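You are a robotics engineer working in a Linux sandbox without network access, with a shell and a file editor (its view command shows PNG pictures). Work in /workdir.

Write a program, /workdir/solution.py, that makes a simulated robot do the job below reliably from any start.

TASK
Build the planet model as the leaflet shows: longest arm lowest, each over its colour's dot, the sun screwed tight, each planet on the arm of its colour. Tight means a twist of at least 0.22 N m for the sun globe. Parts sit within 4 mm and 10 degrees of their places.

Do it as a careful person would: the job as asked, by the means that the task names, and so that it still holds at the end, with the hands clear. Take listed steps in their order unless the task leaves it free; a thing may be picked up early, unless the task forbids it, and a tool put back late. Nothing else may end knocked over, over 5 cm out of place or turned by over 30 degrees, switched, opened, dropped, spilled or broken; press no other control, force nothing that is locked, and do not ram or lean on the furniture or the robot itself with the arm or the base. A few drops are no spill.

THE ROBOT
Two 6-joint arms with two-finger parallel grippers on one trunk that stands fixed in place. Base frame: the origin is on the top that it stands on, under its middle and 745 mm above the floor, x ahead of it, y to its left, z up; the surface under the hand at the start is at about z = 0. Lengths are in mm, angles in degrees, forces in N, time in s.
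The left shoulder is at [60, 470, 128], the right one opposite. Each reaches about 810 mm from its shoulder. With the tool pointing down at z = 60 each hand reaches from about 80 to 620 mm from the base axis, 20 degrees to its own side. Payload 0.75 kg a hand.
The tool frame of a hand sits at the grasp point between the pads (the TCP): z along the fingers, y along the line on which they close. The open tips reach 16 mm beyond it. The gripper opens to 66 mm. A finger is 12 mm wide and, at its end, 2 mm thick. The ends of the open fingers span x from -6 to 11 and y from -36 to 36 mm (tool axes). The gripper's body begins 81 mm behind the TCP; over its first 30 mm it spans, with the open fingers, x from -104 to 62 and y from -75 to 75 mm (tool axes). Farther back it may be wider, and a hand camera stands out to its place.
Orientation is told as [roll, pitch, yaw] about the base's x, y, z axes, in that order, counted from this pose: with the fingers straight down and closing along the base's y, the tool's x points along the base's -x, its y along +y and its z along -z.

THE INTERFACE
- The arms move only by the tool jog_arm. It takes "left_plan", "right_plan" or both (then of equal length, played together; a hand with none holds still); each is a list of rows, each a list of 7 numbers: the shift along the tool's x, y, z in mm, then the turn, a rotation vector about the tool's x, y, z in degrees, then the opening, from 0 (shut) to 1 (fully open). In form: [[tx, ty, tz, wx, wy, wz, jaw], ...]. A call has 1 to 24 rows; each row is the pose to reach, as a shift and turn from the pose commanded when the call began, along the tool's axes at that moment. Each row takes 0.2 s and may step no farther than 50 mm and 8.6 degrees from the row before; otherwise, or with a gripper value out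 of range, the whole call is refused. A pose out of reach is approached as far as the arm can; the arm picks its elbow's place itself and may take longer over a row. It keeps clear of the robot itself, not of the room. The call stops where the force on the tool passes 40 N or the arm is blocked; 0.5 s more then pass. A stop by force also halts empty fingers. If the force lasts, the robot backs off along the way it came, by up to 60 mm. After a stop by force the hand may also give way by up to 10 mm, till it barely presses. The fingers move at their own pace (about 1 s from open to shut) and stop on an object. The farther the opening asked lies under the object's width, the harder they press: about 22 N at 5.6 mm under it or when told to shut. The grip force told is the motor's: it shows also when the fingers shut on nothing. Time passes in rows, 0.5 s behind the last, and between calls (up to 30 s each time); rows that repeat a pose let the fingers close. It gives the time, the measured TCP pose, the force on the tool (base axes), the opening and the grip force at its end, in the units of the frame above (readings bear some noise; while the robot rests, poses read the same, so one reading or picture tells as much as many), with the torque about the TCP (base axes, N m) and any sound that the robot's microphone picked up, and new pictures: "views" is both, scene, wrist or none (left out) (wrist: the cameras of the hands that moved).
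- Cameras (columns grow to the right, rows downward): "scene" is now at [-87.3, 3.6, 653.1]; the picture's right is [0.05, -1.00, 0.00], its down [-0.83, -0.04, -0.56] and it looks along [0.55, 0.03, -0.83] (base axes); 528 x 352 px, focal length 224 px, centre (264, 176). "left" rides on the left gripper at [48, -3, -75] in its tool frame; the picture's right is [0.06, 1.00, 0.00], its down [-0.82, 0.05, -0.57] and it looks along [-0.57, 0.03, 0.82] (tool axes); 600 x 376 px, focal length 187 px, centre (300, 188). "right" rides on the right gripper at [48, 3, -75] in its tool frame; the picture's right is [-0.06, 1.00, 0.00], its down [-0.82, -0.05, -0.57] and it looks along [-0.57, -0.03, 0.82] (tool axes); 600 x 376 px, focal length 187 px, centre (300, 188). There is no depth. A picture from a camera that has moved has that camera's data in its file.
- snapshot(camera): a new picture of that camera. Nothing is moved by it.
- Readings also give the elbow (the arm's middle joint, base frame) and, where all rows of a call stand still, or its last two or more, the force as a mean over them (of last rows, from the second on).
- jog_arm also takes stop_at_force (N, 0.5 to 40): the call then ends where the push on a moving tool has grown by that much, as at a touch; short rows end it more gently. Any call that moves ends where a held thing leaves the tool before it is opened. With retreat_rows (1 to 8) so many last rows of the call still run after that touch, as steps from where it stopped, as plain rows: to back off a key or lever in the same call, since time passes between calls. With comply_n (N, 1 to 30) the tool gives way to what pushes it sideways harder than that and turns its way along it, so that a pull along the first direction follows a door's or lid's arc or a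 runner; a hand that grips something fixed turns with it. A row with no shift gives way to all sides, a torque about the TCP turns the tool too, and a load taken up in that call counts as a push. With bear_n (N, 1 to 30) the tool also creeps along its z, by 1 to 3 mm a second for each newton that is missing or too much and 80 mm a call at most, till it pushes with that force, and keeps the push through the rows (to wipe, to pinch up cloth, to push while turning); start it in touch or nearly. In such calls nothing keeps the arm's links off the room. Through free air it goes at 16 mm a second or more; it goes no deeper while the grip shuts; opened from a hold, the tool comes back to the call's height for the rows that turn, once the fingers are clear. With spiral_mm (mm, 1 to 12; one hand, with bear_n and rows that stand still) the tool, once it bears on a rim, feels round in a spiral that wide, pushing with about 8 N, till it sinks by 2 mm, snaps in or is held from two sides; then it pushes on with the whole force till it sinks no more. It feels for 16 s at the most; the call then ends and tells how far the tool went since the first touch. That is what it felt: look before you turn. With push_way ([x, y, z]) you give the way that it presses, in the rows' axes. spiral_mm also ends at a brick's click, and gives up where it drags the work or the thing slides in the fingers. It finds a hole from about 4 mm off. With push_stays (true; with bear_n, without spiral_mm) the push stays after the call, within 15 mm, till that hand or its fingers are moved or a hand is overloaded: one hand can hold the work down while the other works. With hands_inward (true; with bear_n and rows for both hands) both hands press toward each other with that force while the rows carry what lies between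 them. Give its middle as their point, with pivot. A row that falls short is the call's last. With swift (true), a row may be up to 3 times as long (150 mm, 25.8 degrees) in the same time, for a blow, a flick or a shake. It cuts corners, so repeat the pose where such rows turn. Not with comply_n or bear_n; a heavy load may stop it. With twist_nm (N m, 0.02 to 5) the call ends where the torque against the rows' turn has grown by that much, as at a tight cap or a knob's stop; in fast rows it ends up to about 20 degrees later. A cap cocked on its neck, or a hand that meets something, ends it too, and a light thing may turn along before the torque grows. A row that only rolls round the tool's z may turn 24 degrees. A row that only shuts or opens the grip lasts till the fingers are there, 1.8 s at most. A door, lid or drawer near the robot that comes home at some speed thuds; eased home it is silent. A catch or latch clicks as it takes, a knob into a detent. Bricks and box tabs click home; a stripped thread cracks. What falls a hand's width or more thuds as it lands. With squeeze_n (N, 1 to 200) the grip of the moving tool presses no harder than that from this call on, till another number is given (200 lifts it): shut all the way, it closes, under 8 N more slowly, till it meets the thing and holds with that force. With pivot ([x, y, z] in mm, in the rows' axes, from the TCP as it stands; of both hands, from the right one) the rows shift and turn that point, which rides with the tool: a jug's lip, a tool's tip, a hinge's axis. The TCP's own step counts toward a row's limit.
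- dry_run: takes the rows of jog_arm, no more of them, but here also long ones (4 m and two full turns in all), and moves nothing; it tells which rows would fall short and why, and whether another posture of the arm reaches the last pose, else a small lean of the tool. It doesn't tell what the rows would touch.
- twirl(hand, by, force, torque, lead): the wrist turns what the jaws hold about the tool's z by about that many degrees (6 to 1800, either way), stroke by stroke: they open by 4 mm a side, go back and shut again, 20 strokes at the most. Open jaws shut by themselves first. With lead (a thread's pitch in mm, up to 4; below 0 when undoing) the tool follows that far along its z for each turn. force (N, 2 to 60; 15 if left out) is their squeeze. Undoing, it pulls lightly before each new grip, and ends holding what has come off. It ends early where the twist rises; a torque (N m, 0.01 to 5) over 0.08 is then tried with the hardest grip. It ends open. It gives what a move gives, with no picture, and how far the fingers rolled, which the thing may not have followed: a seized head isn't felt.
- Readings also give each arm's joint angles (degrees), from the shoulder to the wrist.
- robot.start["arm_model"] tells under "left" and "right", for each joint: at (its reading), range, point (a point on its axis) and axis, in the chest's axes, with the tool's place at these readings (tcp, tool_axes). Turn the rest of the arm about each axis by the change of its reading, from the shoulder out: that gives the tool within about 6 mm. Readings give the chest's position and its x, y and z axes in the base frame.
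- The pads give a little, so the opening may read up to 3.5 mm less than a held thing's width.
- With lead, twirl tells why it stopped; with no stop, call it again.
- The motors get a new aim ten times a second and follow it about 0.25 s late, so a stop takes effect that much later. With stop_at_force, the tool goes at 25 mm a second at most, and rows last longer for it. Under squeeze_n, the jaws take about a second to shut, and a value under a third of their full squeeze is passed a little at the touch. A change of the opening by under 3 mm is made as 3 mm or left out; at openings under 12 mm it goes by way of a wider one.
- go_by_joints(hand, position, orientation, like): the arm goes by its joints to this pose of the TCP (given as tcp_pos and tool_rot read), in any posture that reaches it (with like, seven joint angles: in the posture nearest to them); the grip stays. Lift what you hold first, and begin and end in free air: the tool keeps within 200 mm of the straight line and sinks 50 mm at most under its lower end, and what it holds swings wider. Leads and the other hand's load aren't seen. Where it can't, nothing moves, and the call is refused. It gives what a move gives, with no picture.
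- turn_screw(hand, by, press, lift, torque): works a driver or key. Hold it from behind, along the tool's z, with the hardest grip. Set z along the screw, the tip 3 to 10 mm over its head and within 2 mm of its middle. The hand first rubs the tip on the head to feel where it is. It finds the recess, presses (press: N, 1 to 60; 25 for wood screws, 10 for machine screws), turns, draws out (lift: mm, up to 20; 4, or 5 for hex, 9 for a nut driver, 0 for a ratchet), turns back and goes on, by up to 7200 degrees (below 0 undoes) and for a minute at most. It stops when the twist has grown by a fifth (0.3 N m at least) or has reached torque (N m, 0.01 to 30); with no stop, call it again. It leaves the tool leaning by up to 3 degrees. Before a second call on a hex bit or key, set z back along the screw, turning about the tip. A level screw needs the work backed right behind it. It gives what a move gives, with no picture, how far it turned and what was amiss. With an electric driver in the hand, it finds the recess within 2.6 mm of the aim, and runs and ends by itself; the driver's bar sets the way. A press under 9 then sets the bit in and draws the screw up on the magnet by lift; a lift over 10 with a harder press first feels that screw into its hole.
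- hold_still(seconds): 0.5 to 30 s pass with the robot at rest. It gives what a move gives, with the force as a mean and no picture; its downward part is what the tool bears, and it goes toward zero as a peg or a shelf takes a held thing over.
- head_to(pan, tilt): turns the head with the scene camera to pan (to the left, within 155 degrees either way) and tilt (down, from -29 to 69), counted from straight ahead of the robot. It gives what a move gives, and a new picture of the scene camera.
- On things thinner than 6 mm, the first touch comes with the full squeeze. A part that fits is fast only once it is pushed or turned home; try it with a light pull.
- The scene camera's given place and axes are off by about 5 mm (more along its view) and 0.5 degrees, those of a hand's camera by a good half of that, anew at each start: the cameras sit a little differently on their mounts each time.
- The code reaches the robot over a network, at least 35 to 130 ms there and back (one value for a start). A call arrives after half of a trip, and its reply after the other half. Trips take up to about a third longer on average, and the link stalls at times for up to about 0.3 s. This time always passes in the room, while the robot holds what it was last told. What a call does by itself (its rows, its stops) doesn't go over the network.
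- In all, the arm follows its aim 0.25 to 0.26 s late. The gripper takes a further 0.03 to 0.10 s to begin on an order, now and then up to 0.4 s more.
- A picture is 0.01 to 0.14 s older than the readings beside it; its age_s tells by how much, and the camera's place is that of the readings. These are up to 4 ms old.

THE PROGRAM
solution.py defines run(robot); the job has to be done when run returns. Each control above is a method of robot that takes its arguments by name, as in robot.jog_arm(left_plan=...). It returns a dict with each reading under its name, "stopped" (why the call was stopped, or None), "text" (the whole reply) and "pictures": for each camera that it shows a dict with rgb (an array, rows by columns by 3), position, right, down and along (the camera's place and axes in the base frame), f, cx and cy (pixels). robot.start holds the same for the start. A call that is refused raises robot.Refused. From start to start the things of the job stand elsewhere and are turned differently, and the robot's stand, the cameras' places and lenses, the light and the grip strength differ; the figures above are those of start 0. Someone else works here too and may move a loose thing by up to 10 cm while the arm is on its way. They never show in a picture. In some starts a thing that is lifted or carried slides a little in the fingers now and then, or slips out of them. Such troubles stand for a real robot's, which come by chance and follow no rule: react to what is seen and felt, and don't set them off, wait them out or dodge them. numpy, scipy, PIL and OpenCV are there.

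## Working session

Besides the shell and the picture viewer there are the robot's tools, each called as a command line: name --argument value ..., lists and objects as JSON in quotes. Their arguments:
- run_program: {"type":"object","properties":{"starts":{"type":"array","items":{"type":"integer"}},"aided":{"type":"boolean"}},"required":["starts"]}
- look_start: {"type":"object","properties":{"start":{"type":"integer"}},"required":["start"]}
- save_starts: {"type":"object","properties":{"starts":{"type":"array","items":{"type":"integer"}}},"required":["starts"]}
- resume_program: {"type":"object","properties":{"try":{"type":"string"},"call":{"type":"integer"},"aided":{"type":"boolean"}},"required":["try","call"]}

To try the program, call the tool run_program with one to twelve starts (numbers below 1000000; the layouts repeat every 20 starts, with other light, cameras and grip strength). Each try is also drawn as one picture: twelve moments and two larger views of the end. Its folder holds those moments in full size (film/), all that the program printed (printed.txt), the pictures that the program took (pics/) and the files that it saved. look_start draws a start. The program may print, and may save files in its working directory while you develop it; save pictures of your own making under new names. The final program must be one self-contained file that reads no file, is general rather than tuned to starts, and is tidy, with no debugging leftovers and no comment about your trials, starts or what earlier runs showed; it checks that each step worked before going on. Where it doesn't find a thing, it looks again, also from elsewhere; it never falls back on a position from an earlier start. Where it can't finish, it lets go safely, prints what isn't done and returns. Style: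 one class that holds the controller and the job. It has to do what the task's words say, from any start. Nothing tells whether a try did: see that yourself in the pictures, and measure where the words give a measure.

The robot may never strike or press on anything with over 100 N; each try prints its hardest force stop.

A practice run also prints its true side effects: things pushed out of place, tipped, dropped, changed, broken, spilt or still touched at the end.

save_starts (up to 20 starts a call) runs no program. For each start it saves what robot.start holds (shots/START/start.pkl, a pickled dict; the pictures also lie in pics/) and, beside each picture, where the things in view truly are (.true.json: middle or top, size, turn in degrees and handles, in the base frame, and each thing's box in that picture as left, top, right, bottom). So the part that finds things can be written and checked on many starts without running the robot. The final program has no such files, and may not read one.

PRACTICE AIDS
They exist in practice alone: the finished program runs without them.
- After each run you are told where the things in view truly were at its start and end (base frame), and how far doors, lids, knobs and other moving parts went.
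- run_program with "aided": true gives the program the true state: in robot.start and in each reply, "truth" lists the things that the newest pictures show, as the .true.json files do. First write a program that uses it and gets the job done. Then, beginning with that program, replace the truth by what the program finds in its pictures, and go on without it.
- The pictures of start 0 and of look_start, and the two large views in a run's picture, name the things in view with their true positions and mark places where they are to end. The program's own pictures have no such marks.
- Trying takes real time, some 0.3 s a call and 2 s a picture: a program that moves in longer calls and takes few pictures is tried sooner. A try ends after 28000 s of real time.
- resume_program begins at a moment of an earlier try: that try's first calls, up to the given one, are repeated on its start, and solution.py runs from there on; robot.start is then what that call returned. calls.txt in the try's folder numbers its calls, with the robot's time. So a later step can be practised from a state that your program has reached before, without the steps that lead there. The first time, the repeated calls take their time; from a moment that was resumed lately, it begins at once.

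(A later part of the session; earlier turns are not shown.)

```bash
cd /workdir && cat src/30_parts.py
```

```text
    # ------------------------------------------------------------------ finding the parts

    def prepare(self, view):
        """Adds to a hand's picture its colour measures and the mask of what the fingers leave free."""
        if "free" in view:
            return
        light = (cv2.GaussianBlur(view["image"], (0, 0), 0.5) + 6) / np.float32(self.white[view["camera"]] + 6)
        logs = np.log(light)
        view["measures"] = logs.mean(2), logs[..., 0] - logs[..., 1], logs[..., 2] - logs[..., 1]
        # contrasts as the eye sees them, to choose an edge, and in linear light, to place it
        opponents = np.float32([[1, 0.5, 0.2], [-1, 0.5, 0.2], [0, -1, 0.2]])
        linear = cv2.GaussianBlur((view["image"] / np.float32(self.white[view["camera"]])) ** 2, (0, 0), 0.5)
        view["contrasts"] = np.dstack([light @ opponents, linear @ opponents])
        view["tones"], (view["free"], view["plain"]) = {}, np.ones((2, *light.shape[:2]), np.float32)
        for side in (-1, 1):
            for piece in (FINGER[:2], FINGER[1:]):
                corners = [[x, side * (view["width"] / 2 + y), z] for z, *spans in piece for x in spans[:2] for y in spans[2:]]
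                hull = cv2.convexHull(np.float32(self.project(view, apply(view["tool"], corners))))
                cv2.fillConvexPoly(view["free"], np.int32(hull), 0.0)
        for dot in self.dot_places():
            corners = apply(self.base, dot + circle(DOT_RADIUS + 3))
            if apply(inv(view["pose"]), corners)[:, 2].min() > 20:
                cv2.fillConvexPoly(view["plain"], np.int32(self.project(view, corners)), 0.0)
        view["free"] = cv2.erode(view["free"], np.ones((5, 5)), borderValue=0)

    def tone(self, view, material):
        """For each pixel, how well its colour suits a material, from 0 to 1."""
        self.prepare(view)
        if material not in view["tones"]:
            bright, red, blue = view["measures"]
            strength = np.hypot(red, blue)
            if material in HUES:
                hue, spread, least = HUES[material]
                off = wrap(np.degrees(np.arctan2(blue, red)) - hue) / spread
                tone = np.exp(-0.25 * off ** 4 / (1 + 0.25 * off ** 2)) * soft(strength - least, 0.12) * soft(bright + (2.5 if material == "brass" else 2.1), 0.2)
                for marking in MARKINGS.get(material, ()):
                    tone = np.maximum(tone, cv2.dilate(np.float32(tone), np.ones((9, 9))) * self.tone(view, marking))
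                tone = cv2.morphologyEx(np.float32(tone), cv2.MORPH_CLOSE, np.ones((5, 5)))
            elif material.startswith("dot "):
                tone = soft(bright + 1.3, 0.2) * (self.tone(view, material[4:]) if material[4:] in HUES else soft(0.3 - strength, 0.1))
            elif material.startswith("hole in "):
                tone = soft(cv2.dilate(bright, np.ones((7, 7))) - bright - 0.5, 0.2)
            elif material == "hole":
                around = cv2.morphologyEx(bright, cv2.MORPH_CLOSE, cv2.getStructuringElement(cv2.MORPH_ELLIPSE, (9, 9)))
                tone = soft(around - bright - 0.55, 0.15) * soft(around + 1.0, 0.15) * soft(cv2.blur(red - blue, (11, 11)) - 0.2, 0.08)
            else:
                paler = blue - 0.35 * bright
                wood = np.float32((abs(paler + 0.16) < 0.13) & (bright > -0.9) & (red > 0.03) & (red < 0.25))
                paler -= (cv2.blur(paler * wood, (41, 41)) - 0.16 * 0.05) / (cv2.blur(wood, (41, 41)) + 0.05)
                tone = soft(0.19 - strength, 0.04) * (soft(bright + 0.5, 0.12) * soft(paler - 0.07, 0.03) if material == "white"
                                                      else soft(-0.3 - bright, 0.1) * soft(bright + 1.6, 0.2) * soft(paler - 0.2, 0.06))
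            view["tones"][material] = np.float32(tone)
        return view["tones"][material]

    def probe(self, view, material, points):
        """How well the picture suits a material at these points of the room, and whether it shows them."""
        tone = self.tone(view, material)
        pixels = np.nan_to_num(self.project(view, points))
        column, row = (np.clip(pixels[..., i] + 0.5, 0, tone.shape[1 - i] - 1).astype(int) for i in (0, 1))
        return tone[row, column], view["free"][row, column] * view["plain"][row, column]

    def evidence(self, views, groups):
        """Mean support for each of many guesses; a group is (material, points by guess, weight)."""
        score = 0.0
        for material, points, weight in groups:
            total = count = 0.0
            for view in views:
                places = points(view) if callable(points) else points
                tone, shown = self.probe(view, material, places)
                shown = shown * np.minimum(260 / norm(places[:, :1] - view["pose"][:3, 3], axis=2), 1.3) ** 3
                total, count = total + (tone * shown).mean(1), count + shown.mean(1)
            score = score + weight * total / (count + 0.12)
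        return score

    def ball_evidence(self, views, material, radius, centres, inner=(0.45, 0.78)):
        def rings(shares):
            flat = np.vstack([circle(share * radius, 0, 8) for share in shares])[:, :2]
            return lambda view: centres[:, None] + flat @ across(centres - view["pose"][:3, 3])

        return self.evidence(views, [(material, rings(inner), 1.0), (material, rings([1.15 + 2 / radius]), -1.0)])

    def arm_evidence(self, views, colour, turns, middles):
        """Support for an arm with these turns and these middles of its hub."""
        reach, height = ARMS[colour]
        line = np.linspace([19, 0, 2], [reach - 4, 0, 2], 9)
        cup = [[reach, 0, height - 3], [reach, 0, height - 10]]
        hub = np.vstack([circle(10.5, HUB_HEIGHT - 1, 7), circle(10.5, 4, 3)])
        beside = np.vstack([line[1::2] + [0, 9, 5], line[1::2] - [0, 9, -5], [[reach + 13, 0, 2]]])
        groups = [(colour, line, 0.45), (colour, cup, 0.2), ("brass", hub, 0.35), (colour, beside, -0.3),
                  ("brass", circle(22, 5, 8)[1:], -0.2)]
        return self.evidence(views, [(material, middles[:, None] + (np.array(points) - UP * HUB_HEIGHT / 2) @ turns.transpose(0, 2, 1), weight)
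                                     for material, points, weight in groups])

    def peaks(self, views, material, radius, heights, near, count):
        """The likeliest centres of round things of a material, near a place or on the whole table."""
        (x0, y0), (x1, y1) = ((50, -640), (570, 640)) if near is None else (near[:2] - 25, near[:2] + 25)
        grid = np.stack(np.meshgrid(np.arange(x0, x1, 4.0), np.arange(y0, y1, 4.0), heights), -1).reshape(-1, 3)
        grid[:, 2] += DISC_TOP * self.on_disc(grid)
        grid = np.vstack([piece[self.evidence(views, [(material, piece[:, None] + circle(0.7 * radius, 0, 2), 1.0)]) > 0.2]
                          for piece in np.array_split(grid, len(grid) // 20000 + 1)])
        scores, found = self.ball_evidence(views, material, radius, grid), []
        while len(found) < count and len(grid) and scores.max() > 0.1:
            found.append(grid[scores.argmax()])
            far = norm(grid[:, :2] - found[-1][:2], axis=1) > 1.5 * radius
            grid, scores = grid[far], scores[far]
        return found

    @staticmethod
    def climb(score, start, spread, rounds=5):
        """Improves a guess by random trials that close in on it; returns it with its score."""
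        random, best = np.random.default_rng(0), np.array(start, float)
        for index in range(rounds):
            trials = best + random.normal(size=(160, len(best))) * spread * 0.65 ** index
            trials[0] = best
            best = trials[np.argsort(-score(trials))[:6]].mean(0)
        return best, float(score(best[None])[0])

    def search_arm(self, views, colour, near):
        """Rough pose and score of an arm that lies flat, aslant or on its side, or hangs on the post."""
        def score(guesses):
            turns = Rotation.from_euler("ZYX", guesses[:, 3:], degrees=True).as_matrix()
            aslant = np.minimum(abs(guesses[:, 4]) + abs(guesses[:, 5]), 20)
            return self.arm_evidence(views, colour, turns, guesses[:, :3]) - 0.002 * aslant

        peaks = self.peaks(views, "brass", HUB_RADIUS, [8, 16], near, 14 if near is None else 2)
        lies = [(z, pitch, 0) for z in (6, 13.5) for pitch in (-20, -10, 0, 10, 20)] + [(z, 0, roll) for z in (14, 22) for roll in (-90, 90)]
        hubs = [(*hub[:2], z + DISC_TOP * self.on_disc(hub), pitch, roll) for z, pitch, roll in lies for hub in peaks]
        if near is None or norm(near[:2] - self.base[:2, 3]) < 25:
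            hubs += [(*self.base[:2, 3], z, 0, 0) for z in np.arange(DISC_TOP, POST_TOP, STACK_PITCH / 2)[1:]]
        guesses = np.array([[x, y, z, yaw, pitch, roll] for x, y, z, pitch, roll in hubs for yaw in range(0, 360, 3)])
        if not len(guesses):
            return None, 0.0
        scores, results = score(guesses), []
        for _ in range(4):
            guess = guesses[scores.argmax()]
            results.append(self.climb(score, guess, [2, 2, 2.5, 1.5, 3, 4]))
            scores[(norm(guesses[:, :2] - guess[:2], axis=1) < 10) & (abs(wrap(guesses[:, 3] - guess[3])) < 10)
                   & (guesses[:, 5] == guess[5])] = -1
        best, value = max(results, key=lambda result: result[1])
        return frame(best[:3], Rotation.from_euler("ZYX", best[3:], degrees=True).as_matrix()) @ frame(-UP * HUB_HEIGHT / 2), value

    def search_ball(self, views, colour, near):
        """Rough centre and score of a globe that lies about, or sits in a holder or in its seat."""
        radius, seat = GLOBES[colour], apply(self.base, self.seat_of(("globe", colour))[:3, 3])
        centres = self.peaks(views, colour, radius, radius + np.array([0, 4, 8, 12, 17, 22]), near, 4)
        if near is None or norm(near[:2] - seat[:2]) < 25:
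            centres.append(seat + UP * 2)
        results = [self.climb(lambda trials: self.ball_evidence(views, colour, radius, trials), centre, [2, 2, 2.5]) for centre in centres]
        return max(results, key=lambda result: result[1], default=(None, 0.0))

    def search_peg(self, views, colour, centre, expected=UP, floor=-2.0):
        """The axis of a globe, from its peg to its top, and how clearly the peg shows."""
        radius = GLOBES[colour]
        material, length = ("sun", NECK_LENGTH) if colour == "sun" else ("brass", PEG_LENGTH)
        index = np.arange(3000)
        rise = 1 - (2 * index + 1) / len(index)
        axes = np.vstack([expected, heading(index * 137.508) * np.sqrt(1 - rise ** 2)[:, None] + UP * rise[:, None]])
        axes = axes[centre[2] - axes[:, 2] * (radius + length) > floor]
        points = centre - axes[:, None] * (radius + np.array([2.5, 5, 7.5, length - 2, length + 4]))[:, None]
        score = np.zeros(len(axes))
        for view in views:
            sight = centre - view["pose"][:3, 3]
            depth = (points - centre) @ unit(sight)
            aside = norm(points - centre - depth[..., None] * unit(sight), axis=2) * norm(sight) / (norm(sight) + depth)
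            open_view = (aside > radius + 1) | ((depth < 0) & (colour not in ("sun", "yellow", "orange")))
            tone, shown = self.probe(view, material, points)
            score += (open_view * shown * (tone - [0.3, 0.3, 0.3, 0.3, 0])) @ [1, 1, 1, 1, -1] * min(200 / norm(sight), 1.3) ** 2
        best = np.argmax(score + 0.6 * axes @ expected)
        return axes[best], score[best]

    def outline(self, view, solids, pose):
        """Points on the visible outline of each solid, with the outward directions in the picture."""
        eye, hulls, last = apply(inv(pose), view["pose"][:3, 3]), [], None
        for material, corners, radius in solids:
            inner = material in ("rim", "far rim") or str(material).startswith("hole in")
            if inner and (norm(eye - corners[0]) > 230 or (eye - corners[0])[2] < 0.5 * norm(eye - corners[0])):
                continue
            if material == "far rim" and last != "rim":
                continue
            if radius:
                share = (radius / norm(corners[0] - eye)) ** 2
                corners = corners[0] + (eye - corners[0]) * share + circle(radius * np.sqrt(abs(1 - share)), 0, 48)[:, :2] @ across(corners[0] - eye)
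            if apply(inv(view["pose"]) @ pose, corners)[:, 2].min() < 25:
                continue
            pixels = self.project(view, apply(pose, corners))
            order = cv2.convexHull(np.float32(pixels), returnPoints=False).ravel()
            corners, pixels = corners[np.r_[order, order[0]]], pixels[np.r_[order, order[0]]]
            normals = unit(np.diff(pixels, axis=0))[:, ::-1] * [1, -1]
            run = np.r_[0, np.cumsum(norm(np.diff(pixels, axis=0), axis=1))]
            at = np.interp(np.arange(0.7, run[-1], 1.5), run, np.arange(len(run)))
            side = at.astype(int)
            points = corners[side] + (corners[side + 1] - corners[side]) * (at - side)[:, None]
            seen, shown = self.project(view, apply(pose, points)), np.ones(len(points), bool)
            outside = [(seen @ outward.T - (places * outward).sum(1)).max(1) for places, outward in hulls]
            if material == "far rim":
                shown = outside[-1] < -2.5
            else:
                shown = np.all([shown] + [distance > 1.2 for distance in outside], 0)
                hulls.append((pixels[:-1], normals))
            last = material
            if material and shown.any():
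                yield material, points[shown], normals[side][shown]

    def find_edges(self, view, material, pixels, normals, reach):
        """How far outward from each pixel the material's edge lies, how sure that is, and whether it is in view."""
        steps = np.arange(-reach - 1.5, reach + 1.6, 0.5)
        lines = pixels[:, None] + steps[:, None] * normals[:, None]
        rim = material in ("rim", "far rim")
        tone, colour = self.sample(self.tone(view, "brass" if rim else material), lines), self.sample(view["contrasts"], lines)
        change = np.nan_to_num(colour[:, 3:-1] - colour[:, 1:-3])
        slope, linear = norm(change[..., :3], axis=2), norm(change[..., 3:], axis=2)
        fall = np.nan_to_num(np.maximum(tone[:, :-6], tone[:, 6:]) if rim else tone[:, :-6] - tone[:, 6:])
        peak = (slope[:, 1:-1] >= slope[:, :-2]) & (slope[:, 1:-1] >= slope[:, 2:])
        faint = np.clip(np.nan_to_num(colour[..., 2]).mean(1, keepdims=True) / 3, 0.025, 0.06)
        sure = peak * np.minimum(slope[:, 1:-1] / faint, 1) * np.clip(fall / 0.35, 0, 1)
        best, every = (sure * np.sqrt(slope[:, 1:-1]) * np.exp(-0.5 * (steps[3:-3] / reach) ** 2)).argmax(1), np.arange(len(pixels))
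        top = np.clip(best + (linear[every, best + 2] > linear[every, best + 1]) - (linear[every, best] > linear[every, best + 1]), 0, len(steps) - 7)
        before, here, after = (linear[every, top + i] for i in range(3))
        offsets = steps[3:-3][top] + np.clip(0.25 * (before - after) / (before - 2 * here + after - 1e-9), -0.35, 0.35)
        shown = self.sample(view["free"], pixels) > 0.9
        return offsets, sure[every, best] * shown, shown

    def fit(self, views, solids, pose, spread, reaches=(3.0, 2.0, 1.5, 1.5), axes=None):
        """Fits a part's outline to the edges in the pictures; returns its pose and the share of the outline found.

        `spread` is how far it may shift along and turn about its own axes, or those of the pose `axes`.
        """
        turn = np.kron(np.eye(2), np.eye(3) if axes is None else pose[:3, :3].T @ axes[:3, :3])
        six, stiff, support = np.zeros(6), turn @ np.diag(1 / np.array(spread, float) ** 2) @ turn.T, 0.0
        for reach in reaches:
            rows = []
            for view in views:
                for material, points, normals in self.outline(view, solids, pose @ nudge(six)):
                    pixels = self.project(view, apply(pose @ nudge(six), points))
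                    slopes = [((self.project(view, apply(pose @ nudge(six + step), points)) - pixels) * normals).sum(1) / 0.05
                              for step in np.eye(6) * 0.05]
                    offsets, sure, shown = self.find_edges(view, material, pixels, normals, reach)
                    rows.append(np.c_[np.array(slopes).T, offsets, sure * min(1, 6 / np.sqrt(shown.sum() + 1)), sure, shown])
            if not rows:
                break
            rows, step = np.vstack(rows), np.zeros(6)
            slopes, offsets, weights, sure, shown = rows[:, :6], *rows[:, 6:].T
            for _ in range(6):
                trust = weights / (1 + ((offsets - slopes @ step) / (0.25 * reach)) ** 2) / 0.7 ** 2
                step = np.linalg.solve(slopes.T @ (slopes * trust[:, None]) + stiff, slopes.T @ (trust * offsets) - stiff @ six)
            six += step
            support = ((abs(offsets - slopes @ step) < 1) & (sure > 0.3)).sum() / (shown.sum() + 10)
        return pose @ nudge(six), support

    def locate(self, part, views, near=None):
        """Pose of a loose part in these pictures, near a place or anywhere on the table; None if it doesn't show."""
        kind, colour = part
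        solids = solids_of(part)
        if kind == "arm":
            pose, score = self.search_arm(views, colour, near)
            if score < 0.45:
                return None
            pose, support = self.fit(views, solids, pose, [3, 3, 3, 5, 5, 3])
        else:
            centre, score = self.search_ball(views, colour, near)
            if score < 0.45:
                return None
            pose, support = self.fit(views, solids if colour == "yellow" else solids[:1], frame(centre), [3, 3, 3, 0.01, 0.01, 0.01])
            axis, clear = self.search_peg(views, colour, pose[:3, 3])
            height = pose[2, 3] - GLOBES[colour]
            self.note("peg", colour, axis, clear, height)
            if axis[2] < 0.87 and (height < 17 + DISC_TOP * self.on_disc(pose[:3, 3]) or clear > 3 and axis[2] < 0.5):
                pose, support = self.fit(views, solids, pointed(pose, axis), [2, 2, 2, 6, 6, 0.01])
        self.note("located", part, score, support, pose[:3, 3], tilt(pose))
        return pose if support > 0.3 else None

    def on_disc(self, points):
        return norm(points[..., :2] - self.base[:2, 3], axis=-1) < DISC_RADIUS

    def find_arm_board(self):
        """Pose of the arms' board, by the arms that still lie in their places on it; or None."""
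        poses = [self.loose["arm", colour] @ inv(frame([x, y, BOARD_TOP], [0, 0, 180 * (x > 0)]))
                 for colour, (x, y) in SLOTS.items() if ("arm", colour) in self.loose]
        agreeing = max(([other for other in poses if norm(other[:2, 3] - pose[:2, 3]) < 10] for pose in poses), key=len, default=[])
        if len(agreeing) < 3:
            return None
        mean = np.mean(agreeing, 0)
        return frame(mean[:3, 3] * [1, 1, 0], [0, 0, azimuth(mean[:3, 0])])

    def find_globe_board(self, views):
        """Pose of the globes' board, by the dark holes of its empty holders and the globes in the others; or None."""
        holes = self.peaks(views, "hole", 3.3, [HOLDER_TOP], None, 14)
        holes = [self.climb(lambda trials: self.ball_evidence(views, "hole", 3.3, trials, (0.1, 0.4)), place, [2, 2, 1.5]) for place in holes]
        places = np.array([place for place, score in holes if score > 0.4 and abs(place[2] - HOLDER_TOP) < 5]
                          + [pose[:3, 3] for part, pose in self.loose.items() if self.in_holder(part, pose)]).reshape(-1, 3) * [1, 1, 0]
        best = (2.5, None)
        for yaw in range(-90, 90):
            for middle in (places[:, None] - HOLDERS @ rot([0, 0, yaw]).T * [1, 1, 0]).reshape(-1, 3):
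                pose = frame(middle, [0, 0, yaw])
                misses = norm(apply(pose, HOLDERS)[:, None, :2] - places[:, :2], axis=2).min(1)
                best = max(best, (np.exp(-(misses / 6) ** 2).sum() - 0.002 * abs(yaw), pose), key=lambda pair: pair[0])
        return best[1]
```

```bash
cd /workdir && cat src/40_plan.py
```

```text
    # ------------------------------------------------------------------ room to move

    def obstacles(self, *skipped):
        """All that stands in the room as spheres (x, y, z, radius)."""
        poses = {**self.loose, **{part: self.base @ pose for part, pose in self.mounted.items()}, BASE: self.base}
        carried = [part for part, _ in self.held.values()]
        spheres = [placed(part, pose) for part, pose in poses.items() if part not in carried and part not in skipped]
        holders = apply(self.boards["globe"], HOLDERS) if "globe" in self.boards else []
        spheres.append([[x, y, z, 7.5] for x, y, _ in holders for z in (11, 16)] + [[0, 0, z, 55] for z in range(0, 600, 40)]
                       + [[x, y, z, 40] for x, y, _ in SHOULDER.values() for z in (40, 90)])
        return np.vstack(spheres)

    def off_board(self, points):
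        """How far points lie beside the nearest board; below 0 over it."""
        distance = np.full(points.shape[:-1], np.inf)
        for board in self.boards.values():
            beyond = abs(apply(inv(board), points)[..., :2]) - BOARD
            distance = np.minimum(distance, norm(np.maximum(beyond, 0), axis=-1) + np.minimum(beyond.max(-1), 0))
        return distance

    def floor(self, points, level):
        """Height of the ground: a given level, a board, the base's disc, the arms' foot plates, or the slope of the leaflet."""
        plates = np.hypot(points[:, 0] - SHOULDER["left"][0], abs(points[:, 1]) - SHOULDER["left"][1]) < 98
        disc = self.on_disc(points) & all(part != BASE for part, _ in self.held.values())
        steps = np.select([disc, plates, self.off_board(points) < 2.5], [DISC_TOP, 12.0, BOARD_TOP - 2], level)
        return np.maximum.reduce([np.full(len(points), level), steps, np.minimum(1.5 * (points[:, 0] - 526), 270)])

    def gripper_room(self, tool, opening, obstacles, ground=BOARD_TOP):
        """Smallest gap between the gripper and the room; the gripper's body is counted 5 mm larger than it is."""
        boxes = GRIPPER.copy()
        boxes[:5, :, 1] += opening / 2
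        local = (obstacles[:, None, :3] - tool[:3, 3]) @ tool[:3, :3]
        local[..., 1] = abs(local[..., 1])
        gaps = norm(np.maximum(np.maximum(boxes[:, 0] - local, local - boxes[:, 1]), 0), axis=2) - obstacles[:, 3:]
        corners = np.stack([boxes[:, [x, y, z], [0, 1, 2]] * [1, side, 1] for x, y, z in np.ndindex(2, 2, 2) for side in (-1, 1)], 1)
        corners = apply(tool, corners)
        fingers, body = corners[:5].reshape(-1, 3), corners[5:].reshape(-1, 3)
        return min(gaps[:, :5].min(), gaps[:, 5:].min() - 5, (body[:, 2] - self.floor(body, BOARD_TOP + 5)).min() - 5,
                   (fingers[:, 2] - self.floor(fingers, ground)).min())

    @staticmethod
    def gap(spheres, obstacles):
        return (norm(spheres[:, None, :3] - obstacles[:, :3], axis=2) - spheres[:, 3:] - obstacles[:, 3]).min()

    def room(self, hand, tool, obstacles):
        """Smallest gap between a hand, with what it carries, and the room."""
        room = self.gripper_room(tool, self.reading[hand + "_gripper_width"], obstacles, HOLDER_TOP)
        if hand not in self.held:
            return room
        spheres = placed(self.held[hand][0], tool @ self.held[hand][1])
        body = np.array([[*SHOULDER[hand][:2], z, 75] for z in range(40, 400, 50)])
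        return min(room, self.gap(spheres, np.vstack([obstacles, body])), (spheres[:, 2] - spheres[:, 3] - self.floor(spheres[:, :3], HOLDER_TOP)).min())

    def permitted(self, hand, tool, opening):
        """Whether a pose is in reach and, close to the robot's own body, whether the robot would go there."""
        angles = self.posture(hand, tool)
        if angles is None or min(norm(tool[:2, 3] - SHOULDER[hand][:2]), norm(tool[:2, 3])) > NEAR_BODY:
            return angles is not None
        start, end = self.exit_from(hand, self.command[hand], 250), self.exit_from(hand, angles, 190)
        lead = self.dead_band(hand, angles)
        way = start[1:] + list(np.linspace(start[-1], end[-1], 6)[1:]) + [end[1], angles + lead[0], angles + lead[1]]
        origin = inv(self.forward(hand, self.command[hand]))
        plan, turn = [], np.zeros(3)
        for step in (origin @ self.forward(hand, each) for each in way):
            ways_round = np.array([rotvec(step), rotvec(step) - 360 * unit(rotvec(step))])
            turn = ways_round[norm(ways_round - turn, axis=1).argmin()]
            plan.append([*map(float, step[:3, 3]), *map(float, turn), opening / 66])
        short = re.search(r"fall short: row ([^(]*)", self.robot.dry_run(**{hand + "_plan": plan})["text"])
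        return short is None or max(map(int, re.findall(r"\d+", short[1]))) < len(plan) - 2

    @staticmethod
    def strain(hand, tool):
        """A cost for poses at which the arm is nearly straight, where it is least exact."""
        return 0.2 * max(0.0, norm(tool[:3, 3] - 200 * tool[:3, 2] - SHOULDER[hand]) - 530)

    @staticmethod
    def roll_of(hand, tool):
        """Roughly how far the wrist is rolled from its middle."""
        return abs(wrap(azimuth(-tool[:3, 0] + tool[:3, 2] * tool[2, 0]) - azimuth(tool[:3, 3] - SHOULDER[hand])))

    # ------------------------------------------------------------------ planning grips

    def ground_under(self, part, pose):
        return DISC_TOP if part == BASE else float(np.clip(lowest(part, pose), -3, DISC_TOP))

    @staticmethod
    def in_holder(part, pose):
        return part[0] == "globe" and abs(pose[2, 3] - GLOBES[part[1]] - HOLDER_TOP) < 3.5 and tilt(pose) < 20

    def grips(self, part, pose):
        """Ways to take a part: (cost, tool pose, width of what is gripped, whether it could be mounted from that grip)."""
        kind, colour = part
        tip = frame([0, 0, -16])
        if kind == "base":
            top = DISC_TOP + STACK_PITCH * sum(other[0] == "arm" for other in self.mounted)
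            height, width = ((self.mounted[SUN][2, 3] - 9, 2 * GLOBES["sun"]) if SUN in self.mounted
                             else (max(top + 2.5, 70), 12 if top < 95 else 8))
            return [(0.1 * abs(lean), pose @ frame(UP * height, tool_turn(way, lean)) @ tip, width, True)
                    for way in range(30, 360, 60) for lean in (0, -15, 15, 30, 45)]
        if kind == "arm":
            reach, height = ARMS[colour]
            depth = 5.0 if colour == "purple" else 2.8
            hub = [(0.3 * abs(lean) + 0.04 * abs(way), pose @ frame(UP * (depth + abs(lean) / 12), tool_turn(way, lean)) @ tip, HUB_FLATS, True)
                   for way in (-30, 30, -150, 150) for lean in (0, -10, 10, -20, 20)]
            cup = [(0.05 * abs(lean) + 0.02 * abs(abs(way) - 90) + 3 * inset,
                    pose @ frame([reach, 0, height - 7], tool_turn(way, lean)) @ frame([-PAD_MIDDLE, 0, -inset]), 2 * CUP_RADIUS, False)
                   for way in range(-150, 181, 30) for lean in range(-90, 91, 15) for inset in (11.5, 14)]
            return hub + cup
        radius, start = GLOBES[colour], azimuth(pose[:3, 2]) if tilt(pose) > 1 else 0
        width, beyond = 2 * (RING_RADIUS if colour == "yellow" else radius), min(0.45 * radius + 1, 9)
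        tools = [frame(pose[:3, 3], tool_turn(start + way, lean)) @ frame([-PAD_MIDDLE, 0, beyond - 16])
                 for way in range(0, 360, 15) for lean in range(-36, 49, 6)]
        grips = []
        for tool in tools:
            axis = pose[:3, 2] @ tool[:3, :3]
            if abs(axis[1]) < (0.15 if colour == "yellow" else 0.5):
                direct = self.foot_shows(colour, axis, 2.0)
                cost = 0.25 * abs(slant_of(axis) - 0.55 * least_slant(colour) - 16) if direct else 10 * (1 + tool[2, 2])
                grips.append((cost + 20 * abs(axis[1]), tool, width, direct))
        return grips

    @staticmethod
    def foot_shows(colour, axis, margin=0.0):
        """Whether the hand's camera has a good view of a held globe's foot, for its axis in the tool's frame."""
        return abs(axis[1]) < 0.35 - 0.04 * margin and least_slant(colour) - 4 + 2 * margin < slant_of(axis) < 58 - 4 * margin

    def picks(self, hand, part, direct):
        """Grips that the hand can take now, the best first: (tool pose, width, opening)."""
        pose = self.base if part == BASE else self.loose[part]
        obstacles, ground, options = self.obstacles(part), self.ground_under(part, pose), []
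        own = placed(part, pose)
        for cost, tool, width, mountable in self.grips(part, pose):
            if mountable != direct or tool[2, 2] > -0.6:
                continue
            cost += 0.02 * self.roll_of(hand, tool) + self.strain(hand, tool) + sum(
                12 for other, failed in self.failed_grips if other == part and norm(rotvec(inv(failed) @ tool)) < 25)
            for spare in (16, 10, 6):
                opening = min(width + spare, 66)
                room = min(self.gripper_room(tool, opening, obstacles, ground - 1), self.gripper_room(tool, opening, own, -50) + 2)
                if room > 1.5:
                    room = min(self.gripper_room(backed(tool, back), opening, obstacles, -50) for back in (0, 22, 45))
                    options += [(cost + 0.4 * (16 - spare) + max(0, 10 - room), tool, width, opening)] * int(room > 1.5)
        for _, tool, width, opening in sorted(options, key=lambda option: option[0])[:150]:
            if self.posture(hand, backed(tool, 45)) is not None and self.permitted(hand, tool, opening):
                yield tool, width, opening

    def seat_of(self, part):
        """Where a part belongs, in the base's frame."""
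        kind, colour = part
        if kind == "arm":
            return frame(UP * (DISC_TOP + STACK_PITCH * list(ARMS).index(colour)), [0, 0, DOTS[colour][0]])
        if part == SUN:
            return frame(UP * (DISC_TOP + STACK_PITCH * len(ARMS) + NECK_LENGTH + GLOBES["sun"]))
        reach, height = ARMS[colour]
        return frame(apply(self.seat_of(("arm", colour)), [reach, 0, height]) + UP * GLOBES[colour])

    def in_seat(self, part, pose):
        """Whether a part at this pose is in its place; the sun may still stand high on its thread."""
        offset = inv(self.base @ self.seat_of(part)) @ pose
        turn = norm(rotvec(offset)) if part[0] == "arm" else tilt(offset)
        return norm(offset[:2, 3]) < 5 and -4 < offset[2, 3] < (12 if part == SUN else 4) and turn < 8

    def mounting(self, hand, part, grip, width):
        """The best pose of a part in its seat, for a part that is held like this; None if there is none."""
        seat, obstacles, options = self.base @ self.seat_of(part), self.obstacles(part), []
        rise = POST_TOP + 12 - seat[2, 3] if part[0] == "arm" else 32
        for yaw in [0] if part[0] == "arm" else range(0, 360, 10):
            pose = seat @ frame(turn=[0, 0, yaw])
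            tool = pose @ inv(grip)
            opening = min(width + 8, 66)
            room = min(self.gripper_room(way, opening, obstacles, DISC_TOP) for way in (tool, backed(tool, 25), raised(tool, rise)))
            if room > 3 or part[0] == "arm":
                options.append((0.04 * self.roll_of(hand, tool) + self.strain(hand, tool) + max(0, 15 - room), pose, tool))
        for _, pose, tool in sorted(options, key=lambda option: option[0]):
            if self.posture(hand, raised(tool, rise), 4.0) is not None and self.permitted(hand, tool, width):
                return pose
        return None

    def lays(self, hand, part, grip, spot):
        """Ways to lay a held part on a spot so that it can be taken well from there: (cost, its pose, the next grip)."""
        outward = azimuth(spot - SHOULDER[hand])
        for lean in (0, -20, 20, -35, 35, 45) + (-50, 55, 65) * (part[0] == "arm"):
            turned = frame(turn=tool_turn(0, lean) @ grip[:3, :3])
            if part[0] == "arm" and tilt(turned) > 28:
                continue
            turned = raised(turned, 4 - lowest(part, turned))
            for way in range(0, 360, 20):
                pose = frame(spot, [0, 0, way]) @ turned
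                if part[0] == "arm":
                    cost = 0.5 * tilt(pose) + 0.05 * max(0, abs(wrap(azimuth(pose[:3, 0]) - outward)) - 60)
                    retake = tool_turn(outward, 0)
                else:
                    retake = tool_turn(azimuth(pose[:3, 2]), -33)
                    cost = 0.1 * abs(tilt(pose) - 65) + 0.03 * self.roll_of(hand, frame(spot, retake))
                yield cost + 0.03 * abs(lean), pose, frame(spot + UP * 20, retake)

    def resting(self, hand, part, grip, width):
        """A free place well inside the table where a part that is held like this can be put down; None if there is none."""
        def usable(points, margin):
            away = norm(points[:, :2] - SHOULDER[hand][:2], axis=1)
            return ((abs(away - 340) < 160 - margin) & (abs(points[:, 0] - 290) < 210 - margin) & (abs(points[:, 1]) < 470 - margin)
                    & (norm(points[:, :2] - self.base[:2, 3], axis=1) > DISC_RADIUS + 10 + margin))

        obstacles, options = self.obstacles(part), []
        spots = np.mgrid[10:500:20, -460:470:20, 0:1].reshape(3, -1).T.astype(float)
        spots = spots[usable(spots, 45) & (abs(self.off_board(spots)) > 35)]
        free = (norm(spots[:, None, :2] - obstacles[:, :2], axis=2) - obstacles[:, 3]).min(1)
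        for _ in range(10):
            spot = spots[free.argmax()]
            free[norm(spots - spot, axis=1) < 50] = -np.inf
            for cost, pose, retake in self.lays(hand, part, grip, spot):
                tool, spheres = pose @ inv(grip), placed(part, pose)
                gap = self.gap(spheres, obstacles) if usable(spheres, 0).all() else 0
                options += [(cost + 0.03 * self.roll_of(hand, tool) + 0.3 * max(0, 60 - gap), pose, tool, retake)] * int(gap > 15)
        for _, pose, tool, retake in sorted(options, key=lambda option: option[0])[:400]:
            if (self.gripper_room(tool, min(width + 12, 66), obstacles, 2) > 0 and self.gripper_room(retake, 66, obstacles, -50) > 5
                    and all(self.posture(hand, each) is not None for each in (raised(tool, 45), retake, backed(retake, 45)))
                    and self.permitted(hand, tool, width)):
                return pose
        return None

    def plan_pick(self, hand, part, direct):
        """A grip from which the part can be mounted (direct) or at least be put down in a better way; or None."""
        tried = []
        for tool, width, opening in self.picks(hand, part, direct):
            grip = inv(tool) @ self.loose[part]
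            likeness = grip[:3, :3] if part[0] == "arm" else grip[:3, 2]
            if any(abs(likeness - other).max() < 0.02 for other in tried):
                continue
            if (self.mounting if direct else self.resting)(hand, part, grip, width) is not None:
                return tool, width, opening
            tried.append(likeness)
            if len(tried) > 12:
                break
        return None

    def overreach(self, base):
        """By how much each job that is left would exceed the hands' easy reach, with the base at this pose."""
        left, right = (norm(base[:2, 3] - shoulder[:2]) for shoulder in SHOULDER.values())
        excess = [210 - base[0, 3], (left - 510) * (("arm", "grey") not in self.mounted), (right - 500) * (not self.tight)]
        for part in set(PLANETS) - set(self.mounted):
            angle, (reach, _) = azimuth(base[:3, 0]) + DOTS[part[1]][0], ARMS[part[1]]
            cup = base[:3, 3] + heading(angle) * reach
            wrists = cup + heading(angle + np.linspace(-1, 1, 11) * APPROACH.get(part[1], 150)) * 85 + UP * 335
            far, near = norm(wrists - SHOULDER["right"], axis=1) - 555, 170 - norm(wrists[:, :2], axis=1)
            excess.append(max(np.maximum(far, near).min(), 145 - norm(cup[:2])))
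        return np.maximum(excess, 0)

    def good_stands(self):
        """Poses for the base at which the hands can work on it, the best first."""
        lying = {part: pose for part, pose in self.loose.items() if all(part != held for held, _ in self.held.values())}
        loose = np.vstack([placed(part, pose) for part, pose in lying.items()] + [[[0, 0, 0, 45]]])
        globes = np.vstack([placed(part, pose) for part, pose in lying.items() if part[0] == "globe"] + [[[0, 0, 0, 55]]])
        arms = np.array([heading(DOTS[colour][0]) * reach * share for colour, (reach, _) in ARMS.items() for share in (0.7, 1)])
        options = []
        for x, y, turn in np.mgrid[200:301:10, -40:41:8, -170:181:10].reshape(3, -1).T:
            pose = frame([x, y, 0], [0, 0, azimuth(self.base[:3, 0]) + turn])
            rim = min((norm(loose[:, :2] - [x, y], axis=1) - loose[:, 3]).min(), self.off_board(pose[:3, 3]) + 4) - DISC_RADIUS
            beside = (norm(apply(pose, arms)[:, None, :2] - globes[:, :2], axis=2) - globes[:, 3]).min()
            cost = (1.5 * self.overreach(pose).sum() + 0.5 * max(0, 30 - rim) + 20 * max(0, 10 - rim) + 0.4 * max(0, 70 - beside)
                    + max(0, 25 - beside) + 0.01 * abs(turn) * (1 + 3 * len(self.mounted)))
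            options.append((cost, pose))
        return [pose for _, pose in sorted(options, key=lambda option: option[0])[:80]]
```

```bash
cd /workdir && cat src/50_job.py src/60_mount.py
```

```text
    # ------------------------------------------------------------------ looking around

    def survey(self, hand):
        """Pictures of the hand's side of the table."""
        self.grip(hand, 66)
        side, views = np.sign(SHOULDER[hand][1]), []
        for x, y in ((400, 400), (400, 190), (270, 190), (140, 190), (170, 360), (270, 400)):
            for lean in (0, 15, 30):
                pose = frame([x, side * y, 220], tool_turn(0, lean))
                if self.posture(hand, pose) is not None:
                    views.append(self.travel(hand, pose, look=True))
                    break
        return views

    def take_stock(self, views, parts):
        """Notes where these parts lie, as far as the pictures show them."""
        for view in views:
            self.place_view(view)
        for part in parts:
            pose = self.locate(part, views)
            if pose is not None:
                self.loose[part] = pose
            for view in views:
                view["tones"].pop(part[1], None)

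    def aimed_at(self, hand, place, direction, slant, distance):
        """A reachable pose from which the hand's camera sees a place between the fingers, or None."""
        for tip in (0, 10, -10, 20, 30):
            for farther in (0, 30, 60):
                turn = tool_turn(direction, slant + tip - 24)
                sight = UP * np.cos(np.radians(slant + tip)) - heading(direction) * np.sin(np.radians(slant + tip))
                pose = frame(place + sight * (distance + farther) - turn @ self.mount[hand][:3, 3], turn)
                if self.room(hand, pose, self.obstacles()) > 20 and self.permitted(hand, pose, 66):
                    return pose
        return None

    def look_at(self, hand, place, turns=(45, -45), slant=28, distance=175):
        """Pictures of a place from several sides."""
        outward, views = azimuth(place - SHOULDER[hand]), []
        for turn in turns:
            poses = (self.aimed_at(hand, place, outward + turn * share, slant, distance) for share in (1, 0.6, 0.2, 1.6))
            pose = next((pose for pose in poses if pose is not None), None)
            if pose is not None:
                views.append(self.travel(hand, pose, look=True))
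        return views

    def hand_for(self, place):
        return min(SHOULDER, key=lambda hand: norm(place[:2] - SHOULDER[hand][:2]))

    def use(self, hand):
        """Clears the way for a hand by parking the other one."""
        other = next(name for name in SHOULDER if name != hand)
        if abs(self.tool(other)[1, 3]) < 400 or self.tool(other)[2, 3] < 250:
            self.park(other)
        return hand

    def search_for(self, part):
        """Looks for a part that isn't where it was, on its own side of the table and then on the other."""
        for hand in sorted(SHOULDER, key=lambda hand: hand != HANDS[part[0]]):
            others = [other for other in PARTS if other not in self.mounted and (other == part or HANDS[other[0]] == hand)]
            self.take_stock(self.survey(self.use(hand)), others)
            if part in self.loose:
                return
        raise Trouble(f"{name_of(part)} is nowhere to be seen")

    def find_base(self):
        """Rough pose of the base, from the head's camera."""
        for pan, pitch in ((0, 56), (20, 62), (-20, 62), (0, 69), (0, 45)):
            self.reading = {**self.reading, **self.robot.head_to(pan=pan, tilt=pitch)}
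            base = self.search_base(self.view("scene"), [310, 20], 230)
            if base is not None:
                self.base = base
                return
        raise Trouble("the base is nowhere to be seen")

    def fit_base(self, view, guess):
        """The base's pose near a guess, by what shows of its dots, and the share of their outlines that was found."""
        hand, parts = view["camera"], dict(self.mounted)
        if hand in self.held:
            parts[self.held[hand][0]] = inv(guess) @ view["tool"] @ self.held[hand][1]
        screens = [solid for part, pose in parts.items() for solid in screens_of(part, pose)]
        level = frame(guess[:3, 3] * [1, 1, 0], [0, 0, azimuth(guess[:3, 0])])
        return self.fit([view], screens + solids_of(BASE), level, [4, 4, 1.5, 0.3, 0.3, 3], (6, 4, 2.5, 1.5, 1.5))

    def update_base(self, view, needed=True):
        """Measures the base in a hand's picture; returns how far it was from where it was thought to be."""
        pose, support = self.fit_base(view, self.base)
        if support < 0.45:
            rough = self.search_base(view, self.base[:3, 3], 140)
            if rough is not None:
                pose, support = max((pose, support + 0.1), self.fit_base(view, rough), key=lambda fit: fit[1])
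        self.note("base", support, pose[:3, 3], azimuth(pose[:3, 0]), tilt(pose))
        if support < 0.45 and not needed:
            return 0.0
        if support < 0.4:
            self.lost_base = True
            raise Trouble("the base's dots don't show")
        moved, self.base, self.lost_base = norm(pose[:2, 3] - self.base[:2, 3]), pose, False
        return moved

    def look_at_base(self, hand):
        for turn in (0, 50, -50):
            try:
                for view in self.look_at(hand, self.base[:3, 3] + UP * DISC_TOP, [turn], 20, 250):
                    self.update_base(view)
                    return view
            except Trouble:
                self.park(hand)
                self.find_base()
        raise Trouble("the base can't be measured")

    # ------------------------------------------------------------------ taking and putting down

    def close_on(self, hand, part, pose, tool, width):
        """Moves in from just before a grip, closes the fingers and checks that they hold the part."""
        grip = inv(tool) @ pose
        self.glide(hand, backed(tool, 22), 12)
        self.settle(hand, backed(tool, 22), (0, 0, 12), 0.7, 3.0, 2.0, 3)
        self.glide(hand, tool, 6, rest=1)
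        short = (inv(self.tool(hand)) @ tool)[2, 3]
        if short < 4:
            self.settle(hand, tool, (0, 0, 12), 0.5, 0.8, 1.5, 3)
            short = (inv(self.tool(hand)) @ tool)[2, 3]
        self.note("at grip", (inv(self.tool(hand)) @ tool)[:3, 3])
        self.failed_grips.append((part, tool))
        if short > 2.5:
            raise Trouble(f"the fingers can't get down to {name_of(part)}")
        grip = inv(self.tool(hand)) @ pose
        reached = self.grip(hand, 0)
        self.note("gripped", part, reached, width, self.reading[hand + "_grasp_force"])
        if not -4.0 < reached - width < 4.5:
            raise Trouble(f"the fingers missed {name_of(part)}")
        self.failed_grips.pop()
        self.held[hand], self.unseen = (part, frame([0, -grip[1, 3], 0]) @ grip if part[0] == "globe" else grip), 0

    def pick(self, hand, part, views, tool, width, opening):
        """Takes a loose part and lifts it."""
        before = self.loose[part]
        self.travel(hand, backed(tool, 45))
        views = views + [self.look(hand)]
        near, support = self.fit(views[-1:], solids_of(part), before, [3, 3, 1, 2, 2, 2], (5, 3, 2))
        if support < 0.25 or norm(near[:3, 3] - before[:3, 3]) > 6:
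            raise Trouble(f"{name_of(part)} is no longer where it was")
        turning = [1.5, 1.5, 1.5] if part[0] == "arm" else [0.01] * 3
        pose = self.fit(views + views[-1:], solids_of(part)[:1 if part[0] == "globe" and part[1] != "yellow" else None],
                        before, [2, 2, 2, *turning], (2, 1.5))[0]
        self.note("pick", part, before[:3, 3], near[:3, 3], pose[:3, 3], support, tilt(pose))
        self.loose[part] = pose
        self.grip(hand, opening)
        self.close_on(hand, part, pose, pose @ inv(before) @ tool, width)
        self.glide(hand, raised(self.tool(hand), 16), 4)
        self.follow(hand, self.swing(hand, self.joints(hand), self.above(hand, self.joints(hand), 40)), rest=1)
        self.see_held(hand, self.look(hand))

    def see_arm(self, view, part, pose):
        """A held arm's pose near a guess, or as it may have slid from there, and the share of its outline found."""
        solids, spread, reaches = solids_of(part), [2, 1, 2, 0.7, 4, 1.5], (3, 2, 1.5, 1.2)
        fits = [self.fit([view], solids, pose, spread, reaches, view["tool"])]
        if fits[0][1] < 0.53:
            pivot = view["tool"] @ frame([0, 0, 13])
            fits += [self.fit([view], solids, pivot @ frame([x, 0, z], [0, slip, 0]) @ inv(pivot) @ pose, spread, (4, *reaches), view["tool"])
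                     for x, z in ((0, 0), (-3.5, 0), (3.5, 0), (0, 3.5)) for slip in (0, -9, 9, -20, 20, -33, 33)]
        return max(fits, key=lambda fit: max(fit[1] + 0.22, 0.55) if fit is fits[0] else fit[1])

    def see_ball(self, view, part, pose):
        """A held globe's place near a guess and the share of its outline found; its distance stays unless it has slid."""
        sight, body = pointed(pose, unit(pose[:3, 3] - view["pose"][:3, 3])), solids_of(part)[:-1]
        turning = [4 if part[1] == "yellow" else 0.01] * 3
        found, support = self.fit([view], body, pose, [2, 2, 0.03, *turning], (3, 2, 1.5), sight)
        if support < 0.45 or norm(found[:3, 3] - pose[:3, 3]) > 0.7:
            slid = self.fit([view], body, pose, [4, 4, 2, *turning], (12, 8, 5, 3, 1.5, 1.5), sight)
            return slid if slid[1] > support - 0.02 else (found, support)
        return found, support

    def see_foot(self, view, part, pose):
        """A held globe's pose, turned to suit its peg or neck in the picture; None if that doesn't show."""
        solids, best = screens_of(part, np.eye(4))[:-1] + solids_of(part)[-1:], (None, 0.3)
        for searched in (False, True):
            if searched:
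                axis, clear = self.search_peg([view], part[1], pose[:3, 3], pose[:3, 2], -np.inf)
                pose = pointed(pose, axis) if clear > 1 else pose
            best = max(best, self.fit([view], solids, pose, [0.01] * 3 + [6] * 3, (4, 2, 1.5, 1.2)), key=lambda fit: fit[1])
            if best[1] > 0.42:
                break
        self.note("foot", searched, best[1])
        return best[0]

    def see_held(self, hand, view):
        """Measures how the hand holds its part; returns how far the part has turned in the fingers."""
        part, before = self.held[hand]
        if self.reading[hand + "_gripper_width"] < 4:
            raise Trouble(f"{name_of(part)} has slipped out of the fingers")
        pose, support = (self.see_arm if part[0] == "arm" else self.see_ball)(view, part, view["tool"] @ before)
        if support < 0.25:
            pose = None
        elif part[0] == "globe":
            pose = self.see_foot(view, part, pose)
        self.unseen = self.unseen + 1 if pose is None else 0
        grip = before if pose is None else inv(view["tool"]) @ pose
        self.note("held", part, grip[:3, 3], grip[:3, 2], azimuth(grip[:3, 0]), support, self.reading[hand + "_gripper_width"], self.unseen)
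        self.held[hand] = (part, grip)
        return norm(rotvec(inv(before) @ grip))

    def check_held(self, hand, view, allowed):
        """Measures the held part and objects if it doesn't show or has turned by more than is allowed."""
        if self.see_held(hand, view) > allowed or self.unseen > 1:
            raise Trouble(f"{name_of(self.held[hand][0])} has moved in the fingers")

    def unhold(self, hand):
        """Notes that the hand's part, if it has one, stays where it is now."""
        if hand in self.held:
            part, grip = self.held.pop(hand)
            if part == BASE:
                self.base, self.lost_base = self.tool(hand) @ grip, True
            else:
                self.loose[part] = self.tool(hand) @ grip

    def let_go(self, hand, spare=10):
        """Opens the fingers a little and draws the hand back along them."""
        self.unhold(hand)
        self.grip(hand, self.reading[hand + "_gripper_width"] + spare)
        for distance in (40, 25, 12):
            if self.posture(hand, backed(self.tool(hand), distance), 1.0) is not None:
                self.glide(hand, backed(self.tool(hand), distance), 7)
                break

    def put_down(self, hand):
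        """Lays the held part on a free place of the table."""
        part, grip = self.held[hand]
        pose = self.resting(hand, part, grip, self.reading[hand + "_gripper_width"])
        if pose is None:
            raise Trouble(f"there is no place to put {name_of(part)} down")
        tool = pose @ inv(grip)
        self.see_held(hand, self.travel(hand, raised(tool, 45), look=True))
        grip = self.held[hand][1]
        tool = raised(tool, lowest(part, pose) - lowest(part, tool @ grip))
        self.glide(hand, raised(tool, 9), 8, rest=1)
        for level in (1.5, -7):
            self.glide(hand, raised(tool, level), 2, rest=1)
            if self.tool(hand)[2, 3] - tool[2, 3] > level + 1.8:
                break
        self.note("put down", part, (self.tool(hand) @ grip)[:3, 3], tilt(self.tool(hand) @ grip))
        self.glide(hand, raised(self.tool(hand), 0.3), 2)
        self.let_go(hand, 12)

    def move_base(self):
        """Carries the base to a place where both hands can work on it."""
        for hand in sorted(set(SHOULDER) - set(self.held), key=lambda hand: norm(self.base[:2, 3] - SHOULDER[hand][:2])):
            self.grip(self.use(hand), 66)
            self.look_at_base(hand)
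            options = list(self.picks(hand, BASE, True))
            for stand in self.good_stands():
                for tool, width, opening in options:
                    goal = stand @ inv(self.base) @ tool
                    turn = wrap(azimuth(stand[:3, 0]) - azimuth(self.base[:3, 0]))
                    way = [frame(self.base[:3, 3] * (1 - share) + stand[:3, 3] * share + UP * 30, rot([0, 0, turn * share]) @ self.base[:3, :3])
                           @ inv(self.base) @ tool for share in np.linspace(0, 1, 7)]
                    angles = [self.posture(hand, pose, 4.0) for pose in way + [backed(goal, 40)]]
                    if all(each is not None for each in angles) and abs(np.diff(angles, axis=0)).max() < 60:
                        return self.carry_base(hand, tool, width, opening, way)
        raise Trouble("the base is out of reach")

    def carry_base(self, hand, tool, width, opening, way):
        before = self.base
        self.travel(hand, backed(tool, 45))
        if self.update_base(self.look(hand)) > 8:
            raise Trouble("the base has been moved")
        self.grip(hand, opening)
        self.close_on(hand, BASE, self.base, self.base @ inv(before) @ tool, width)
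        grip = self.held[hand][1]
        self.follow(hand, list(np.linspace(self.joints(hand), self.posture(hand, way[0], 1.0), 6)[1:]), rest=2)
        more = np.clip(16 - (self.tool(hand) @ grip)[2, 3], 0, 20)
        path = [self.above(hand, self.posture(hand, pose, 1.0), more) for pose in way]
        self.follow(hand, list(np.linspace(self.joints(hand), path[0], 4)[1:]))
        self.note("base lifted", more, (self.tool(hand) @ grip)[:3, 3])
        self.follow(hand, [angles for start, end in zip(path, path[1:]) for angles in np.linspace(start, end, 5)[1:]], rest=2)
        self.note("base carried", (self.tool(hand) @ grip)[:3, 3])
        self.follow(hand, list(np.linspace(path[-1], self.posture(hand, raised(way[-1], -30), 0.0), 8)[1:]), rest=2)
        self.tight = False
        self.let_go(hand, 16)
        self.grip(hand, 66)
        self.look_at_base(hand)
        self.leeway = np.clip(self.overreach(self.base).max() + 5, 24, self.leeway + 10)

    # ------------------------------------------------------------------ mounting

    def hub_at(self, hand, height):
        """The tool's pose with the held arm's hub on the post's axis at this height."""
        part, grip = self.held[hand]
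        return self.base @ frame(UP * height, [0, 0, DOTS[part[1]][0]]) @ inv(grip)

    def held_pose(self, hand):
        """The held part's pose in the base's frame."""
        return inv(self.base) @ self.tool(hand) @ self.held[hand][1]

    def aim_at_post(self, hand):
        """Measures the base and the held arm in one picture; returns how far the base had moved."""
        view = self.look(hand)
        moved = self.update_base(view)
        self.check_held(hand, view, 9 if self.held_pose(hand)[2, 3] < POST_TOP else 45)
        self.note("aim", self.held_pose(hand)[:3, 3], rotvec(inv(self.seat_of(self.held[hand][0])) @ self.held_pose(hand)))
        return moved

    def mount_arm(self, hand):
        """Threads the held arm onto the post and takes it down to its seat."""
        part = self.held[hand][0]
        seat = self.seat_of(part)[2, 3]
        self.travel(hand, self.hub_at(hand, POST_TOP + 16))
        if self.aim_at_post(hand) > 10:
            raise Trouble("the base has been moved")
        for attempt in range(6):
            hub = self.held[hand][1][:3, 3]
            if self.held_pose(hand)[2, 3] > POST_TOP:
                self.glide(hand, self.hub_at(hand, POST_TOP + 4), 4)
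                self.settle(hand, self.hub_at(hand, POST_TOP + 4), hub, 0.5, tries=16)
                self.sink(hand, self.held_pose(hand)[2, 3] - HEX_TOP - 10, hub, 2.0)
                self.aim_at_post(hand)
            left = self.settle(hand, self.hub_at(hand, HEX_TOP + 7), hub, 0.3, turn=0.7, tries=24)
            self.note("settled", left, self.held_pose(hand)[:3, 3])
            depth = max(seat + 1, HEX_TOP - 6)
            self.sink(hand, self.held_pose(hand)[2, 3] - depth, hub, 1.5)
            self.aim_at_post(hand)
            if self.held_pose(hand)[2, 3] < HEX_TOP - 2.5:
                break
            self.sink(hand, self.held_pose(hand)[2, 3] - HEX_TOP - 7, hub, 2.0)
            self.aim_at_post(hand)
        else:
            raise Trouble(f"{name_of(part)} doesn't go onto the post")
        line = frame(self.held_pose(hand)[:3, 3] * [1, 1, 0])
        for push in (0, 2, 5):
            self.glide(hand, self.base @ line @ inv(self.base) @ self.hub_at(hand, seat - push), 4, rest=1)
            self.note("down", self.held_pose(hand)[:3, 3] - [0, 0, seat], self.reading[hand + "_force"])
            if self.held_pose(hand)[2, 3] > seat - push + 1.5 and self.held_pose(hand)[2, 3] < seat + 2.5:
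                break
        if self.held_pose(hand)[2, 3] > seat + (7 if seat < DISC_TOP + 1 else 3):
            raise Trouble(f"{name_of(part)} sticks on the post")
        self.glide(hand, self.tool(hand), 2)
        self.let_go(hand)
        pose, support = self.fit([self.look(hand)], solids_of(part), self.base @ self.seat_of(part), [1, 1, 3, 1, 1, 3])
        self.note("mounted", part, (inv(self.base @ self.seat_of(part)) @ pose)[:3, 3], rotvec(inv(self.base @ self.seat_of(part)) @ pose), support)
        if support < 0.33 or not self.in_seat(part, pose):
            raise Trouble(f"{name_of(part)} isn't seated")
        self.mark_mounted(part)

    def mark_mounted(self, part):
        self.mounted[part] = self.seat_of(part)
        del self.loose[part]
```

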